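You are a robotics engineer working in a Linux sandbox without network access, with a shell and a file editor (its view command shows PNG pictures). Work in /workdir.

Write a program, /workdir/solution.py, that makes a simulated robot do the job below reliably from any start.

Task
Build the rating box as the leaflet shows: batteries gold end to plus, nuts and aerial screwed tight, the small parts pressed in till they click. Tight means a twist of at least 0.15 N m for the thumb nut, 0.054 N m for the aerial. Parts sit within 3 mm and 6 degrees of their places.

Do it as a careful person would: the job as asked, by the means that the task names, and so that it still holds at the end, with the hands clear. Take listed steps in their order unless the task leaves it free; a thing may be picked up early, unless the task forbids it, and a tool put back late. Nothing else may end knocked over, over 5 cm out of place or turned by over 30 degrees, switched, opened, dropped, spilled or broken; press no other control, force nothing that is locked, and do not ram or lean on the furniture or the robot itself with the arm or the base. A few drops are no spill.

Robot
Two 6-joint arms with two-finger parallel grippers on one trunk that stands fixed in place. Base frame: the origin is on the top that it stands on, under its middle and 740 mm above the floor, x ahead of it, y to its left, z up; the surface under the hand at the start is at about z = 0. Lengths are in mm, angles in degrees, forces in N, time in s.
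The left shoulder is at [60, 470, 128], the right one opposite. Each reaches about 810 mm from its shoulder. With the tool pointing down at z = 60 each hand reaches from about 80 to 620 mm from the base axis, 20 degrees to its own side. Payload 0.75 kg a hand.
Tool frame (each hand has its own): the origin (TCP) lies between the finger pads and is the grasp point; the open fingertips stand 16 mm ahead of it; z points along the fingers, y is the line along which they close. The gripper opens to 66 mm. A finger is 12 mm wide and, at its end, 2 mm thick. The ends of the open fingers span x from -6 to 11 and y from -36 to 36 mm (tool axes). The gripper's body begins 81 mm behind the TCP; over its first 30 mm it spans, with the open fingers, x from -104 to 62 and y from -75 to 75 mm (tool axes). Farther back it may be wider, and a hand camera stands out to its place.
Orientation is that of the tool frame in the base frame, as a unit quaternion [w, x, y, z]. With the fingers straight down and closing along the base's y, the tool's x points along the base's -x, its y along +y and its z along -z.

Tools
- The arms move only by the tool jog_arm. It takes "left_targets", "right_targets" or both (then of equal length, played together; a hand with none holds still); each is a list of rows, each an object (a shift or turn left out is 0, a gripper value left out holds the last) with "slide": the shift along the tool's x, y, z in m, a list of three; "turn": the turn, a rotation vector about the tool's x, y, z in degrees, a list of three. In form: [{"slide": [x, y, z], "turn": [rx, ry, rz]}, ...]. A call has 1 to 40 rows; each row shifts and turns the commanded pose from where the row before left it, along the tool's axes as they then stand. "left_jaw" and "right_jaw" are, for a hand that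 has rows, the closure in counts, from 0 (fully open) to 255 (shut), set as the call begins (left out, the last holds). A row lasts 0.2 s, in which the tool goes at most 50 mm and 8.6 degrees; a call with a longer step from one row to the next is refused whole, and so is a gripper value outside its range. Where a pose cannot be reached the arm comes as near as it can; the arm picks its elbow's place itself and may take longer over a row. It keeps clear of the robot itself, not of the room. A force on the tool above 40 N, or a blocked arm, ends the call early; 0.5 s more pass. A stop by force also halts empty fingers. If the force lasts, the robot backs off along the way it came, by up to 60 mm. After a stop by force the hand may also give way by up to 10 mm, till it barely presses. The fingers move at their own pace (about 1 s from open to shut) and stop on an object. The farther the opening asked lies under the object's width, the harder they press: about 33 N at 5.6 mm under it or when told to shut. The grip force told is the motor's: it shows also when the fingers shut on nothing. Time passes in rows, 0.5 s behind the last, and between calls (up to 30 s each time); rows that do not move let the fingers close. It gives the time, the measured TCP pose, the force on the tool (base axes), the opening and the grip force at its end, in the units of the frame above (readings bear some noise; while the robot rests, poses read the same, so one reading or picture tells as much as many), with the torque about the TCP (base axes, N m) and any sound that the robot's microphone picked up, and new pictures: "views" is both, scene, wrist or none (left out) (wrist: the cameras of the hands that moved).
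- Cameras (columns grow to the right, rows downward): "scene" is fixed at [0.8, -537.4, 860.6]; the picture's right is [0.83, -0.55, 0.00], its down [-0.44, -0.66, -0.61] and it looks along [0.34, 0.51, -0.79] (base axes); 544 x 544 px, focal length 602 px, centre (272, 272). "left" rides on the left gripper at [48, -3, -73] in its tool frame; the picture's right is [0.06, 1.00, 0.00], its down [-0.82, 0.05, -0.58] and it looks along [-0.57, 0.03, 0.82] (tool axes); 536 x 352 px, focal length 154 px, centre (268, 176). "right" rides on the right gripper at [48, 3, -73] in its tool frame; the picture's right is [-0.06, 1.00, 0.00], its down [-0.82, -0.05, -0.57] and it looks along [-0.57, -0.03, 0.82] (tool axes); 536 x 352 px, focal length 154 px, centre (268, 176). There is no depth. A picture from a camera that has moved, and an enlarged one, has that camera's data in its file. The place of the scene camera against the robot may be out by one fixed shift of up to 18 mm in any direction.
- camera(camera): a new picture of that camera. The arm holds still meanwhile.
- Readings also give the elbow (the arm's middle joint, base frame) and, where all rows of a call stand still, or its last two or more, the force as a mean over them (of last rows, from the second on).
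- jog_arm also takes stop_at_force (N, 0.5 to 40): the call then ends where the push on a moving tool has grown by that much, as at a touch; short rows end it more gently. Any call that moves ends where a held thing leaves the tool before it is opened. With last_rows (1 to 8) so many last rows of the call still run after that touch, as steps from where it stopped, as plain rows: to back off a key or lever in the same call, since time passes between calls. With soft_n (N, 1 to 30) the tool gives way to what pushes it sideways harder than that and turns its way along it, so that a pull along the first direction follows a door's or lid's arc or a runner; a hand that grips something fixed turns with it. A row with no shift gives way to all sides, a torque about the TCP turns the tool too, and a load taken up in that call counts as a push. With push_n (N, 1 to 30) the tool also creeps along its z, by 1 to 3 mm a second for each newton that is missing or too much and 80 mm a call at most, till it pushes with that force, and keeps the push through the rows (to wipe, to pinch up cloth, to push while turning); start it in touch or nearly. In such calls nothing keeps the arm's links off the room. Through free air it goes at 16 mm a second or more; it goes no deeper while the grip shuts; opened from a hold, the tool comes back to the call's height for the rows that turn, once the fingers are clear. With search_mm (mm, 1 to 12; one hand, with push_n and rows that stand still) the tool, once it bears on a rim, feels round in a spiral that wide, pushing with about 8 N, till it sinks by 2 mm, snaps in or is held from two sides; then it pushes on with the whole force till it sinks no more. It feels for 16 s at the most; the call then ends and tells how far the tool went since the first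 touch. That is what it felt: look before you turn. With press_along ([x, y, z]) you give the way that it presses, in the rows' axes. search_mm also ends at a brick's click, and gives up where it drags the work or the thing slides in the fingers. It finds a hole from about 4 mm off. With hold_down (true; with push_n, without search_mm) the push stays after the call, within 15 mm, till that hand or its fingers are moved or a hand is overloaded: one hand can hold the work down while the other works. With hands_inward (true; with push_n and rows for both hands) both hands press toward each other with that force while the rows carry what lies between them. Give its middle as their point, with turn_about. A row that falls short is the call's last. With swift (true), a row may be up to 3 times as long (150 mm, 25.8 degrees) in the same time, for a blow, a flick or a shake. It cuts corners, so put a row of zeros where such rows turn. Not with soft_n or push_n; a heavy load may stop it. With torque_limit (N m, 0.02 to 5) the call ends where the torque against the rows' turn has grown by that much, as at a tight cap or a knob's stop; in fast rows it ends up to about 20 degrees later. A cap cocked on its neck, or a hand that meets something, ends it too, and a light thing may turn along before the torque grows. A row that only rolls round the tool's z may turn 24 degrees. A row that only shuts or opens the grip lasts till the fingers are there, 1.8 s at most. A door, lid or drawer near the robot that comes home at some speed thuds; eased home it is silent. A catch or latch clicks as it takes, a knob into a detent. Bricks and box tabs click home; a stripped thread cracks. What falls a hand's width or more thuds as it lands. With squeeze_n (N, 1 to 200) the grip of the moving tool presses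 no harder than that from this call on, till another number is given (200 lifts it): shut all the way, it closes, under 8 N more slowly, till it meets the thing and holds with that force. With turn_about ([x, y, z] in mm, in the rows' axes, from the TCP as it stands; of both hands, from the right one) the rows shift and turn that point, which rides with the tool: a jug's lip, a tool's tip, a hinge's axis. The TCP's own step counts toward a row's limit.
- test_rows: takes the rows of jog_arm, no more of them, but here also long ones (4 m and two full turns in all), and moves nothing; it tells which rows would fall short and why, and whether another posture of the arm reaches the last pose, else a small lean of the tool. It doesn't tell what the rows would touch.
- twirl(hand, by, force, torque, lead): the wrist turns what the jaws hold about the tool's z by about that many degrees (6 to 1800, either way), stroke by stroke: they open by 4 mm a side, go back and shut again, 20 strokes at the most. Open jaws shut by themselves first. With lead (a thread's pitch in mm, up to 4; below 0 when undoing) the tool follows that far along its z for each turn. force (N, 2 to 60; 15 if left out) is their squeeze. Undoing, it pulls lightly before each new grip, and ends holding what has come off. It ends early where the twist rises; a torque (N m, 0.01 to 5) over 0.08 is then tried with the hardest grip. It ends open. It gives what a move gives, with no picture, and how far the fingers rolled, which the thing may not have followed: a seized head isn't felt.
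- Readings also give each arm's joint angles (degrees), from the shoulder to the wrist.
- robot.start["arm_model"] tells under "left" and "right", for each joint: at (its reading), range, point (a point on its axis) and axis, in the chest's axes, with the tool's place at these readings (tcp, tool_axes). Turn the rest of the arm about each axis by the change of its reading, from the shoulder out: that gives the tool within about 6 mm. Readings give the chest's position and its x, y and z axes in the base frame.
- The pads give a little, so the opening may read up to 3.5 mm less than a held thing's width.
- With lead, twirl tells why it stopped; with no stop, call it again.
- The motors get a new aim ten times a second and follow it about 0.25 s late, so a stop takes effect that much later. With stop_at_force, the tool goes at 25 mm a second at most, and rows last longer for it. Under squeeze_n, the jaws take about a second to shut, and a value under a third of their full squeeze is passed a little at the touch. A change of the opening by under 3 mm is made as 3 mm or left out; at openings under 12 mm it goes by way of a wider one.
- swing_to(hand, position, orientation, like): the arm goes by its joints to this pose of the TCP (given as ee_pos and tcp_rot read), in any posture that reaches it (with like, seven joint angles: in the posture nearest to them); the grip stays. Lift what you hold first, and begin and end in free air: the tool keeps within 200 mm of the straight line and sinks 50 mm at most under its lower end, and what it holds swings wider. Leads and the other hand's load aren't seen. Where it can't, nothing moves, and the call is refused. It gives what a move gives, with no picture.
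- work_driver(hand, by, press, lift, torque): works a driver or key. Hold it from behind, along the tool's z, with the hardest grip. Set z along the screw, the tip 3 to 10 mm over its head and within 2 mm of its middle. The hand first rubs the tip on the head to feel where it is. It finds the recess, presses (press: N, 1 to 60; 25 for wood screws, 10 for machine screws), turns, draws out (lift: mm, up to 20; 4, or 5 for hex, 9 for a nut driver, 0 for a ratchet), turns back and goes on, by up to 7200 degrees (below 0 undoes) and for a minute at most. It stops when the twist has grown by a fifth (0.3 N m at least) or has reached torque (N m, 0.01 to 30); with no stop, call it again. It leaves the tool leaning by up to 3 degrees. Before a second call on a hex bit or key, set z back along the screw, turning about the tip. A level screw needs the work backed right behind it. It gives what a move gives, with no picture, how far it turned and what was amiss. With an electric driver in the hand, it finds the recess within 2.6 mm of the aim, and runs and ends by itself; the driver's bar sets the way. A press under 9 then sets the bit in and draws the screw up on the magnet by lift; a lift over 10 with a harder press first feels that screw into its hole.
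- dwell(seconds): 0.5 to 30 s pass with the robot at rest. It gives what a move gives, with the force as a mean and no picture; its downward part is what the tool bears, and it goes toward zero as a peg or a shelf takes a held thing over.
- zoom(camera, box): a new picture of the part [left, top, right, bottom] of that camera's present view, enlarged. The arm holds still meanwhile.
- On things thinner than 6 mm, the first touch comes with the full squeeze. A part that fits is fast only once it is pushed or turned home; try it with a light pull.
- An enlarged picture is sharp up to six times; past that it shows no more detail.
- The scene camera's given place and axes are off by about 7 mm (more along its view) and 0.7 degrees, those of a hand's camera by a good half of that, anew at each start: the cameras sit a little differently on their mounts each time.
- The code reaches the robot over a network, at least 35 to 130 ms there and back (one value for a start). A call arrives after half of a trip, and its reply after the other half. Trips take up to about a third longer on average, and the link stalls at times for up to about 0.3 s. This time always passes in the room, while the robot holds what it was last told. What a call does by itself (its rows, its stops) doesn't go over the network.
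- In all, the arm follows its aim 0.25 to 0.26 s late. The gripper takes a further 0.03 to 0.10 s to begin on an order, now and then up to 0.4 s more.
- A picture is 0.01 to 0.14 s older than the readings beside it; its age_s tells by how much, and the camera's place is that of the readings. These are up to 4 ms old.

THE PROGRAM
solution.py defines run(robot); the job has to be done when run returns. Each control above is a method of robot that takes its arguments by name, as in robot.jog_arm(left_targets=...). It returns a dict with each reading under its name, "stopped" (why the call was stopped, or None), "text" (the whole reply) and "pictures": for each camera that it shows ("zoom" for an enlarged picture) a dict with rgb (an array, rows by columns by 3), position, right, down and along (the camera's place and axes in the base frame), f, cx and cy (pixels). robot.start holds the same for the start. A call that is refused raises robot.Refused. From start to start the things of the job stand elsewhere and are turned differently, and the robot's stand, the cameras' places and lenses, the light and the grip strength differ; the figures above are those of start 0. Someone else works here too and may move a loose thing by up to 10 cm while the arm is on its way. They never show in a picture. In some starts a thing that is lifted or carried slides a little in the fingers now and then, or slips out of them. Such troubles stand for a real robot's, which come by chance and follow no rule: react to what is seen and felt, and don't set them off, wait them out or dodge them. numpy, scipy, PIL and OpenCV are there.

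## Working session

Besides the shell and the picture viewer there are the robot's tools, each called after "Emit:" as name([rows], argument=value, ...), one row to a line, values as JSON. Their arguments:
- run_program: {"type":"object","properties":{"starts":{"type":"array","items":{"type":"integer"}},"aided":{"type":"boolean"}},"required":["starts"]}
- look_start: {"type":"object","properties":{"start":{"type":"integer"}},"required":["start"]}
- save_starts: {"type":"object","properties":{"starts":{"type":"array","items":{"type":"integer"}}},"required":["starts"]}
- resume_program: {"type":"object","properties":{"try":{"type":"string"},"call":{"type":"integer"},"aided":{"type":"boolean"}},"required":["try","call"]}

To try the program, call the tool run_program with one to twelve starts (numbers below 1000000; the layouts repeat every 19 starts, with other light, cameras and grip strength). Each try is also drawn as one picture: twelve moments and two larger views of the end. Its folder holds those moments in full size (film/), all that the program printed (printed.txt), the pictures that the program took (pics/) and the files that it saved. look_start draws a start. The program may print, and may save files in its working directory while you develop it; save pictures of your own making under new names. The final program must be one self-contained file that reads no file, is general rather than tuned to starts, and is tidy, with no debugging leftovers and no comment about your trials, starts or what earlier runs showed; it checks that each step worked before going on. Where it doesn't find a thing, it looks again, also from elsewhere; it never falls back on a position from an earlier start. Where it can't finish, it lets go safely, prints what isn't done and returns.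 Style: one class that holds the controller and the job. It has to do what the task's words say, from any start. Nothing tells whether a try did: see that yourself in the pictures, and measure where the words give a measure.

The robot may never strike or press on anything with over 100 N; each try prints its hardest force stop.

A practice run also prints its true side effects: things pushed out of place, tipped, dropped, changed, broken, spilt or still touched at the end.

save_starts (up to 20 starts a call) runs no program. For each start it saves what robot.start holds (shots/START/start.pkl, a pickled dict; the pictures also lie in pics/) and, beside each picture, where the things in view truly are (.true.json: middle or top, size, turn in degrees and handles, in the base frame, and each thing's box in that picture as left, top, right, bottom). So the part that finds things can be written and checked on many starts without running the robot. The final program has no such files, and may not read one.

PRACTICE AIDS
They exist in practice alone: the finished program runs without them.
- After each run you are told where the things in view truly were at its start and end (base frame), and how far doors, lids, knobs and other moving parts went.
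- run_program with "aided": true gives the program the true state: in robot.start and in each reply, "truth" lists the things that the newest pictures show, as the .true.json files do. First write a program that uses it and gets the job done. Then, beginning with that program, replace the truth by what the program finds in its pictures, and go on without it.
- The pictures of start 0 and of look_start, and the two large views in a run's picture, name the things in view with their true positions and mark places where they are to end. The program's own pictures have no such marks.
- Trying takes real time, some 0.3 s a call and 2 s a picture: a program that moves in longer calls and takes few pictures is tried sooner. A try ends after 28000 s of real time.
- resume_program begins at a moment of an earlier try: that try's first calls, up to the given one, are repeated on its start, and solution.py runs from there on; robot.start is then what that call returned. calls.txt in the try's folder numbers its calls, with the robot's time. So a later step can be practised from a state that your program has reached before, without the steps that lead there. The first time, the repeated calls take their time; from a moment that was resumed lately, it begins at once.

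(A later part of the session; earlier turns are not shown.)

```bash
cd /workdir; ls; wc -l src/*.py dev/*.py; cat src/a_head.py src/b_shapes.py
```

```text
__pycache__
ba.pkl
ba.py
box.py
build.sh
c1.pkl
c2.pkl
dev
dev.py
fit0.py
geo0.py
harness.py
kd.pkl
kin.py
lib0.py
mont.py
pics
runs
shots
solution.py
src
start0
t1.py
t2.py
t3.py
t4.py
t5.py
t6.py
v
  188 src/a_head.py
  262 src/b_shapes.py
  292 src/c_vision.py
  269 src/d_class.py
  125 src/e_motion.py
  118 src/f_survey.py
   87 src/g_plan.py
   93 src/h_handle.py
   21 dev/bench.py
   20 dev/data.py
   87 dev/devbox.py
   25 dev/dims.py
   17 dev/fing.py
   50 dev/fing2.py
   18 dev/lf.py
   14 dev/ov.py
   21 dev/pl.py
   44 dev/sv.py
   24 dev/sv2.py
   25 dev/sv3.py
   11 dev/t.py
 1811 total
"""Builds the rating box with two soft arms, guided by the cameras on the hands."""
import math
import re
from types import SimpleNamespace

import cv2
import numpy as np
from scipy.linalg import block_diag
from scipy.spatial.transform import Rotation

# Lengths are in mm, angles in degrees, forces in N. Poses are 4 x 4 matrices.

# ---------------------------------------------------------------- poses


def rotation(vector):
    """The rotation matrix of a rotation vector."""
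    return cv2.Rodrigues(np.radians(np.asarray(vector, float)))[0]


def turn_of(matrix):
    """The rotation vector of a rotation matrix or pose."""
    return Rotation.from_matrix(matrix[:3, :3]).as_rotvec(degrees=True)


def pose(x=0.0, y=0.0, z=0.0, rx=0.0, ry=0.0, rz=0.0):
    """A shift together with a rotation vector."""
    out = np.eye(4)
    out[:3, :3] = rotation((rx, ry, rz))
    out[:3, 3] = x, y, z
    return out


def twist_of(matrix):
    """The six numbers that pose() makes this pose from."""
    return np.concatenate([matrix[:3, 3], turn_of(matrix)])


def inverse(matrix):
    out = np.eye(4)
    out[:3, :3] = matrix[:3, :3].T
    out[:3, 3] = -out[:3, :3] @ matrix[:3, 3]
    return out


def carry(matrix, points):
    return np.asarray(points, float) @ matrix[:3, :3].T + matrix[:3, 3]


def shifted(matrix, x=0.0, y=0.0, z=0.0):
    """The pose moved along the base axes."""
    return pose(x, y, z) @ matrix


def heading(matrix):
    return math.degrees(math.atan2(matrix[1, 0], matrix[0, 0]))


def wrap(angle):
    return (angle + 180.0) % 360.0 - 180.0


def norm(vector):
    return float(np.linalg.norm(vector))


def pointing_down(x, y, z, yaw=0.0, pitch=0.0):
    """A tool pose with the fingers down; pitch leans it about the closing axis."""
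    return pose(x, y, z, rz=yaw) @ pose(ry=180.0 + pitch)


# ---------------------------------------------------------------- the arms

SIDE = {"left": 1.0, "right": -1.0}
OTHER = {"left": "right", "right": "left"}
SHOULDER = {"left": np.array([60.0, 470.0, 128.0]), "right": np.array([60.0, -470.0, 128.0])}
UPPER_ARM = (59.55, 300.0)
FOREARM = 300.0
WRIST_TO_TCP = 199.7
JOINT_LOW = np.array([-170.0, -100.0, 20.0, -170.0, -100.0, -168.0])
JOINT_HIGH = np.array([170.0, 67.0, 172.0, 170.0, 122.0, 168.0])
FRICTION = np.array([0.35, 0.68, 0.33, 0.12, 0.12, 0.38])  # lag of a moving joint behind its aim
SAG = np.array([0.0, 0.13, 0.08, 1.0, 1.5, 0.0])  # degrees for each N m of weight
FULL_OPENING = 66.0
FINGERTIP = 16.0


def arm_frames(hand, q):
    """The tool's pose at these joint angles, and a point and the direction of each axis."""
    side = SIDE[hand]
    shoulder = SHOULDER[hand]
    waist = rotation((0, 0, -side * q[0]))
    elbow = shoulder + waist @ rotation((0, q[1], 0)) @ (UPPER_ARM[0], 0, UPPER_ARM[1])
    forearm = waist @ rotation((0, q[1] + q[2] - 90, 0))
    wrist = elbow + FOREARM * forearm[:, 0]
    rolled = forearm @ rotation((-side * q[3], 0, 0))
    palm = rolled @ rotation((0, q[4], 0)) @ rotation((-side * q[5], 0, 0))
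    tool = np.eye(4)
    tool[:3, :3] = palm[:, ::-1] * (-1, 1, 1)
    tool[:3, 3] = wrist + WRIST_TO_TCP * palm[:, 0]
    points = np.array([shoulder, shoulder, elbow, wrist, wrist, wrist])
    axes = np.array([(0, 0, -side), waist[:, 1], waist[:, 1], -side * forearm[:, 0],
                     rolled[:, 1], -side * palm[:, 0]])
    return tool, points, axes


def tool_at(hand, q):
    return arm_frames(hand, q)[0]


def joints_at(hand, tool, near=None):
    """The elbow-up joint angles for a tool pose, or None if it is too far."""
    side = SIDE[hand]
    x, y, z = tool[:3, 3] - WRIST_TO_TCP * tool[:3, 2] - SHOULDER[hand]
    upper = math.hypot(*UPPER_ARM)
    span = math.sqrt(x * x + y * y + z * z)
    if not 20.0 < span < upper + FOREARM:
        return None
    lift = math.atan2(z, math.hypot(x, y))
    at_shoulder = math.acos((upper ** 2 + span ** 2 - FOREARM ** 2) / (2 * upper * span))
    at_wrist = math.acos((FOREARM ** 2 + span ** 2 - upper ** 2) / (2 * FOREARM * span))
    q1 = -side * math.degrees(math.atan2(y, x))
    q2 = math.degrees(math.atan2(UPPER_ARM[1], UPPER_ARM[0]) - lift - at_shoulder)
    q3 = math.degrees(at_wrist - lift) + 90 - q2
    forearm = rotation((0, 0, -side * q1)) @ rotation((0, q2 + q3 - 90, 0))
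    palm = forearm.T @ (tool[:3, 2::-1] * (1, 1, -1))
    q4 = -side * math.degrees(math.atan2(palm[1, 0], -palm[2, 0]))
    q5 = math.degrees(math.acos(np.clip(palm[0, 0], -1, 1)))
    q6 = -side * math.degrees(math.atan2(palm[0, 1], palm[0, 2]))
    q = np.array([q1, q2, q3, q4, q5, q6])
    if near is not None:
        flipped = np.array([q1, q2, q3, wrap(q4 + 180), -q5, wrap(q6 + 180)])
        q = min((q, flipped), key=lambda option: norm(wrap(option - near)))
        q = near + wrap(q - near)
    return q


def weight_torques(hand, q):
    """What the arm's own weight puts on each joint, in N m."""
    tool, points, axes = arm_frames(hand, q)
    masses = ((0.8, 0.3 * points[1] + 0.7 * points[2], 2), (0.75, 0.45 * points[2] + 0.55 * points[3], 3),
              (0.9, carry(tool, (-15, 0, -105)), 6))
    torques = np.zeros(6)
    for mass, centre, joints in masses:
        arms = (centre - points[:joints]) / 1000
        torques[:joints] += 9.81 * mass * (arms[:, 0] * axes[:joints, 1] - arms[:, 1] * axes[:joints, 0])
    return torques


def joint_effects(hand, q):
    """How the tool shifts and turns, in base axes, for a degree at each joint."""
    tool, points, axes = arm_frames(hand, q)
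    return np.vstack([np.radians(np.cross(axes, tool[:3, 3] - points)).T, axes.T])


def read_joints(hand, reply):
    """The joint angles that agree best with the rounded readings of joints and tool."""
    q = np.delete(np.array(reply[hand + "_joint angles"], float), 2)
    w, x, y, z = reply[hand + "_tcp_rot"]
    tool = tool_at(hand, q)
    turn = turn_of(Rotation.from_quat([x, y, z, w]).as_matrix() @ tool[:3, :3].T)
    miss = np.concatenate([reply[hand + "_ee_pos"] - tool[:3, 3], turn])
    weights = np.array([0.5, 0.5, 0.5, 0.9, 0.9, 0.9])
    effects = joint_effects(hand, q) * weights[:, None]
    return q + np.linalg.solve(effects.T @ effects + np.eye(6), effects.T @ (miss * weights))


def levered(effects, offset):
    """Shifts and turns of a frame, as they show at a point this far from its origin."""
    return np.vstack([effects[:3] + np.radians(np.cross(effects[3:].T, offset)).T, effects[3:]])


def rows_between(hand, start, end, pace):
    """The rows of jog_arm that lead straight from one set of joint angles to another."""
    count = 1
    while True:
        tools = [tool_at(hand, q) for q in np.linspace(start, end, count + 1)]
        steps = np.array([twist_of(inverse(one) @ two) for one, two in zip(tools, tools[1:])])
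        excess = max(np.linalg.norm(steps[:, :3], axis=1).max() / pace, np.linalg.norm(steps[:, 3:], axis=1).max() / 8.3)
        if excess <= 1:
            return [{"slide": (step[:3] / 1000).tolist(), "turn": step[3:].tolist()} for step in steps]
        count = math.ceil(count * excess)


def camera_pose(shot):
    out = pose(*shot["position"])
    out[:3, :3] = Rotation.from_matrix(np.array([shot["right"], shot["down"], shot["along"]], float).T).as_matrix()
    return out


# ---------------------------------------------------------------- shapes


def block(colour, x, y, z, edges="tv"):
    """A box. Its edges to look for: t top rim, b bottom rim, v uprights, h rim of a hole."""
    low, high = np.array([x, y, z], float).T
    return SimpleNamespace(round=False, low=low, high=high, colour=colour, edges=edges)


def drum(colour, radius, z, edges="tbv", at=(0.0, 0.0)):
    """A cylinder along z."""
    solid = block(colour, (at[0] - radius, at[0] + radius), (at[1] - radius, at[1] + radius), z, edges)
    solid.round, solid.radius, solid.centre = True, radius, np.array(at, float)
    return solid


def about(middle, half):
    return middle - half, middle + half


def on(height):
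    """The z range of a mark or a hole drawn on a face."""
    return height - 0.5, height + 0.02


def corners(low, high):
    return np.array([(x, y, z) for x in (low[0], high[0]) for y in (low[1], high[1]) for z in (low[2], high[2])])


def rim_points(solid, top):
    """Points whose hull is the solid, cut off at this height."""
    if not solid.round:
        return corners(solid.low, (*solid.high[:2], top))
    angles = np.linspace(0, 2 * math.pi, 12, endpoint=False)
    rim = solid.centre + solid.radius * np.column_stack([np.cos(angles), np.sin(angles)])
    return np.array([(*point, z) for point in rim for z in (solid.low[2], top)])


def bounds(shape):
    return np.min([solid.low for solid in shape], 0), np.max([solid.high for solid in shape], 0)


def middle_of(shape, placed):
    return carry(placed, np.mean(bounds(shape), 0))


def first_hit(shape, origins, rays):
    """How many ray lengths away each ray enters the shape (inf if never), and which solid."""
    rays = np.where(np.abs(rays) < 1e-9, 1e-9, rays)
    origins = np.broadcast_to(origins, rays.shape)
    depths = np.empty((len(shape), len(rays)))
    for index, solid in enumerate(shape):
        one, two = (solid.low - origins) / rays, (solid.high - origins) / rays
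        enter, leave = np.minimum(one, two).max(1), np.maximum(one, two).min(1)
        if solid.round:
            offset = origins[:, :2] - solid.centre
            square = (rays[:, :2] ** 2).sum(1)
            middle = -(offset * rays[:, :2]).sum(1) / square
            half = np.sqrt(np.maximum(middle ** 2 - ((offset ** 2).sum(1) - solid.radius ** 2) / square, 0))
            enter, leave = np.maximum(enter, middle - half), np.minimum(leave, middle + half)
        depths[index] = np.where((leave > enter) & (leave > 0), enter, np.inf)
    return depths.min(0), depths.argmin(0)


def hidden(shape, points, eye):
    """Which points the shape hides from the eye, all in the shape's frame."""
    rays = points - eye
    return first_hit(shape, eye, rays)[0] < 1 - 0.7 / np.linalg.norm(rays, axis=1)


def distance_to(shape, points):
    """The distance of each point from the shape, below zero inside it."""
    nearest = np.full(len(points), np.inf)
    for solid in shape:
        gaps = np.maximum(solid.low - points, points - solid.high)
        if solid.round:
            gaps = np.column_stack([np.hypot(*(points[:, :2] - solid.centre).T) - solid.radius, gaps[:, 2]])
        nearest = np.minimum(nearest, np.linalg.norm(np.maximum(gaps, 0), axis=1) + np.minimum(gaps.max(1), 0))
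    return nearest


def along_line(start, end, step):
    """Points along a line, each followed by the line's direction."""
    start, end = np.asarray(start, float), np.asarray(end, float)
    length = norm(end - start)
    count = int(np.clip(length / step, 1, 110))
    shares = (np.arange(count)[:, None] + 0.5) / count
    return np.hstack([start + shares * (end - start), np.tile((end - start) / length, (count, 1))])


def outline(shape, eye, step):
    """Points, directions and the edge's number along the edges that the eye can see, in the shape's frame."""
    edges = []
    for solid in shape:
        rims = [z for flag, z in (("t", solid.high[2]), ("h", solid.high[2]), ("b", solid.low[2])) if flag in solid.edges]
        if solid.round:
            way = eye[:2] - solid.centre
            facing = math.atan2(way[1], way[0])
            arc = 1.7 if "h" in solid.edges else math.pi
            count = int(np.clip(2 * arc * solid.radius / step, 6, 48))
            angles = facing + arc * (2 * (np.arange(count) + 0.5) / count - 1)
            cos, sin, zero = np.cos(angles), np.sin(angles), np.zeros(count)
            lines = [np.column_stack([solid.centre[0] + solid.radius * cos, solid.centre[1] + solid.radius * sin,
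                                      zero + z, -sin, cos, zero]) for z in rims]
            graze = math.acos(min(1.0, solid.radius / norm(way)))
            feet = [solid.centre + solid.radius * np.array([math.cos(angle), math.sin(angle)])
                    for angle in (facing - graze, facing + graze)]
        else:
            feet = corners(solid.low, solid.high)[[0, 2, 6, 4], :2]
            lines = [along_line((*feet[i - 1], z), (*feet[i], z), step) for z in rims for i in range(4)]
        if "v" in solid.edges:
            lines += [along_line((*foot, solid.low[2]), (*foot, solid.high[2]), step) for foot in feet]
        edges += [np.column_stack([line, np.full(len(line), len(edges) + number)]) for number, line in enumerate(lines)]
    edges = np.vstack(edges)
    return edges[~hidden(shape, edges[:, :3], eye)]


def finger_edges(opening):
    """The edges of both fingers that show against the table, in the tool's frame."""
    lines = []
    for side in (-1, 1):
        for start, end, step in (((9.3, 2.8, 13.7), (15.2, 16.2, -16.2), 2.0), ((7.4, -0.1, 16.0), (0.5, -0.1, 16.0), 1.0),
                                 ((-2.1, 0.2, 13.0), (-17.7, 4.6, -29.7), 2.5)):
            ends = (np.array([start, end]) + (0, opening / 2, 0)) * (1, side, 1)
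            lines.append(along_line(*ends, step))
    return np.pad(np.vstack(lines), ((0, 0), (0, 1)))


def finger_core(lines, opening):
    """For each point on a finger's edge, a point well inside that finger."""
    return np.column_stack([np.full(len(lines), 2.0), np.sign(lines[:, 1]) * (opening / 2 + 6), np.full(len(lines), -8.0)])


def finger_slices(opening, side, heights):
    """The corners of a finger's cross sections at these z of the tool."""
    points = []
    for z in heights:
        back = FINGERTIP - z
        points += [(x, side * (opening / 2 + y), z) for x in (-1.0 - 0.365 * back, 8.9 + 0.2 * back)
                   for y in (0.1 * back, 1.8 + 0.447 * back)]
    return np.array(points)


def finger_root(opening, side):
    return corners((-30.0, opening / 2 + 6, -62.0), (28.0, opening / 2 + 60, -44.0)) * (1, side, 1)


def gripper_points(opening):
    """Points on the fingers, the gripper's body and the camera, in the tool's frame."""
    parts = []
    for side in (-1, 1):
        slices = finger_slices(opening, side, (16, 13, 10, 6, 2, -3, -9, -16, -24, -33, -44))
        parts += [slices, (slices[0::4] + slices[2::4]) / 2, (slices[1::4] + slices[3::4]) / 2,
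                  np.clip(finger_root(opening, side), -75, 75)]
    body = np.mgrid[-104:62.1:16.6, -75:75.1:18.75, -111:-80:30].reshape(3, -1).T
    wrist = np.mgrid[-45:46:45, -45:46:45, -240:-139:50].reshape(3, -1).T
    return np.vstack(parts + [body, wrist, [(55, 0, -68)]])


# ---------------------------------------------------------------- the things of the job

DECK = 9.3  # top of the chassis plate
ROOF = 43.7  # top of the hood, from its own foot
STUDS = (-152.0, 152.0)
CELLS = (-108.1, -44.1)
BUTTON_COLOURS = ("red", "orange", "yellow", "green", "blue")
BUTTON_HOLES = tuple(-74.0 + 35.0 * index for index in range(5))
ROW = 4.0  # y of the hood's row of holes
LEAFLET_LEAN = 60.0
KNOB_SHAFT, LENS_HOLE, AERIAL_STUD = -113.3, 98.0, 122.0

SHAPES = {
    "chassis": [block("dark", (-172, 172), (-36, 36), (0, DECK))]
    + [block("dark", about(x, 11.8), (-24.5, 24.5), (DECK, 12.2), "") for x in STUDS]
    + [drum("metal", 3.0, (12, 64.2), "v", (x, 0)) for x in STUDS]
    + [drum("pale", 4.1, (DECK, 20), "tv", (x, y)) for x in (16, 104) for y in (-14, 14)]
    + [drum("pale", 2.0, (20, 26), "v", at) for at in ((16, -14), (104, 14))]
    + [block("metal", about(x + end, 1.35), (-6.05, 6.05), (DECK, 24.4), "t") for x in CELLS for end in (-27.4, 27.4)]
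    + [block("red", about(x + 21.1, 4.4), about(-16.2, 4.4), on(DECK), "t") for x in CELLS],
    "hood": [block("pale", (-167.2, 167.2), (-28.1, 28.1), (0, ROOF))]
    + [drum("dark", 10.1, on(ROOF), "h", (x, ROW)) for x in BUTTON_HOLES]
    + [drum("dark", 3.3, on(ROOF), "h", (x, 0)) for x in STUDS]
    + [drum("dark", 4.6, on(ROOF), "h", (LENS_HOLE, ROW)),
       drum("brass", 2.5, (ROOF, 53), "v", (AERIAL_STUD, ROW)),
       drum("metal", 2.85, (ROOF, 55), "tv", (KNOB_SHAFT, ROW)),
       block("dark", (-91.3, 83.3), (-24, -13.4), on(ROOF), "t")],
    "leaflet": [block("pale", (0, 297), (-210, 210), (-3, 0))],
    "board": [block("green", (-52, 52), (-21, 21), (0, 2), "t"),
              drum("any", 2.6, on(2), "h", (-44, -14)), drum("any", 2.6, on(2), "h", (44, 14)),
              block("dark", (-32, -8), (-5.3, 5.3), (2, 8), "t"),
              block("dark", about(2, 6), (-6, 6), (2, 3.5), "t"),
              drum("dark", 6.2, (2, 8), "tbv", (28, 0))],
    "battery": [drum("blue", 7, (-24.9, 9.7)), drum("brass", 7, (9.7, 24.1), "tv")],
    "radio": [block("dark", (-9.7, 9.7), (-3.1, 3.1), (0, 6), ""), block("blue", (-13, 13), (-11, 11), (6, 8), "tb"),
              block("metal", (-12.15, 12.15), (-10.1, 10.1), (8, 16), "tv")],
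    "buzzer": [drum("dark", 3.4, (0, 5.4), "v"), drum("dark", 8.8, (5.4, 15)), drum("pale", 1.7, on(15), "t")],
    "nut": [drum("brass", 7.1, (0, 7.3), "v"), drum("brass", 10.8, (7.3, 18)), drum("any", 2.8, on(18), "t")],
    "knob": [drum("dark", 10.3, (0, 17.6), "tv"), drum("pale", 8.2, (17.6, 18.3), "t")],
    "lens": [drum("dark", 4.3, (1, 5), "bv"), drum("pale", 8.1, (5, 19), "bv")],
    "aerial": [drum("dark", 7.3, (0, 20), "tv"), drum("dark", 3.5, (20, 75), "tv")],
    "mast": [drum("dark", 60, (0, 50)), drum("dark", 42, (50, 900))],
    "arm base": [drum("dark", 108, (0, 22)), drum("dark", 72, (22, 170))],
}
SHAPES.update({colour: [drum(colour, 9.5, (0, 11), "v"), drum(colour, 13.2, (11, 19.3)), drum(colour, 10.5, (19.3, 23.6), "t")]
               for colour in BUTTON_COLOURS})

OWN_COLOUR = {"chassis": "dark", "hood": "pale", "board": "green", "battery": "blue", "radio": "pale",
              "buzzer": "dark", "nut": "brass", "knob": "dark", "lens": "pale", "aerial": "dark",
              **{colour: colour for colour in BUTTON_COLOURS}}
ROUND = ("battery", "buzzer", "nut", "knob", "lens", "aerial") + BUTTON_COLOURS
SCREWED = ("nut", "aerial")
KINDS = ("chassis", "hood", "board", "battery", "battery", "radio", "buzzer", "nut", "nut") + BUTTON_COLOURS + ("knob", "lens", "aerial")
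LAID_OUT = {"board": pose(z=18), "battery": pose(z=15, ry=90), "lens": pose(z=20, rx=180),
            "aerial": pose(z=4)}

# How each thing is held: its width, the height of the point between the pads, and that point in the tool's frame.
HOLDS = {"hood": (56.2, 31, (2, 0, 2)), "board": (42, 1, (3, 0, 11)), "battery": (14, 0, (3, 0, 12.5)),
         "radio": (22, 11, (3, 0, 11.5)), "buzzer": (17.6, 10, (3, 0, 11)), "nut": (21.6, 12.6, (0, 0, 8)),
         "knob": (20.6, 10, (3, 0, 10)), "lens": (16.2, 12, (3, 0, 12)), "aerial": (14.6, 16, (0, 0, 8)),
         **{colour: (26.4, 16, (3, 0, 13)) for colour in BUTTON_COLOURS}}
# How far above its seat each part first meets its base, and the push that takes it home.
ENTRIES = {"battery": (10.5, 20), "board": (6, 20), "radio": (6, 20), "buzzer": (5.5, 20), "hood": (14, 8), "nut": (11, 4),
           "knob": (11.5, 20), "lens": (5, 20), "aerial": (9.5, 4), **{colour: (11, 20) for colour in BUTTON_COLOURS}}
PITCHES = (0, -10, 10, -20, 20, -32, 35, -55)


def variants(kind, placed):
    """The poses that are as good as this one."""
    return [placed @ pose(rz=spin) for spin in range(0, 360, 15 if kind in ROUND else 180 if kind == "radio" else 360)]


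def grips_of(kind, placed):
    """Ways to hold a thing that lies in this pose: a name for the grip, the thing's pose spun to suit it, the tool's pose."""
    _, height, pad = HOLDS[kind]
    standing = kind in ROUND and abs(placed[2, 2]) > 0.8
    axis = placed[:3, 2 if kind in ROUND else 0]
    along = math.degrees(math.atan2(axis[1], axis[0]))
    for yaw in range(0, 360, 15) if standing else (along, along + 180):
        closing = placed[:3, :3].T @ rotation((0, 0, yaw))[:, 1]
        spun = placed @ pose(rz=math.degrees(math.atan2(-closing[0], closing[1]))) if kind in ROUND else placed
        for pitch in PITCHES:
            tool = pointing_down(*carry(placed, (0, 0, height)), yaw, pitch) @ pose(*np.negative(pad))
            yield (pitch, standing or yaw), spun, tool


def on_table(kind, shift, turn):
    """How far the pose of a thing on the table may be out, given that for its place and heading."""
    raised = kind in LAID_OUT and kind != "lens"
    lean = 0.7 if kind in ("battery", "aerial") else 0.05
    return shift, shift, 1.0 if raised else 0.2, lean, lean, turn


# The leaflet's steps: what goes where on which base.
STEPS = ([("battery", "chassis", pose(x, 0, 20.8, ry=90)) for x in CELLS]
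         + [("board", "chassis", pose(60, 0, 20)), ("radio", "board", pose(-20, 0, 2)), ("buzzer", "board", pose(28, 0, 2.6)),
            ("hood", "chassis", pose(z=DECK))]
         + [("nut", "hood", pose(x, 0, ROOF)) for x in STUDS]
         + [(colour, "hood", pose(x, ROW, ROOF - 11)) for colour, x in zip(BUTTON_COLOURS, BUTTON_HOLES)]
         + [("knob", "hood", pose(KNOB_SHAFT, ROW, ROOF)), ("lens", "hood", pose(LENS_HOLE, ROW, ROOF - 5)),
            ("aerial", "hood", pose(AERIAL_STUD, ROW, ROOF))])
```

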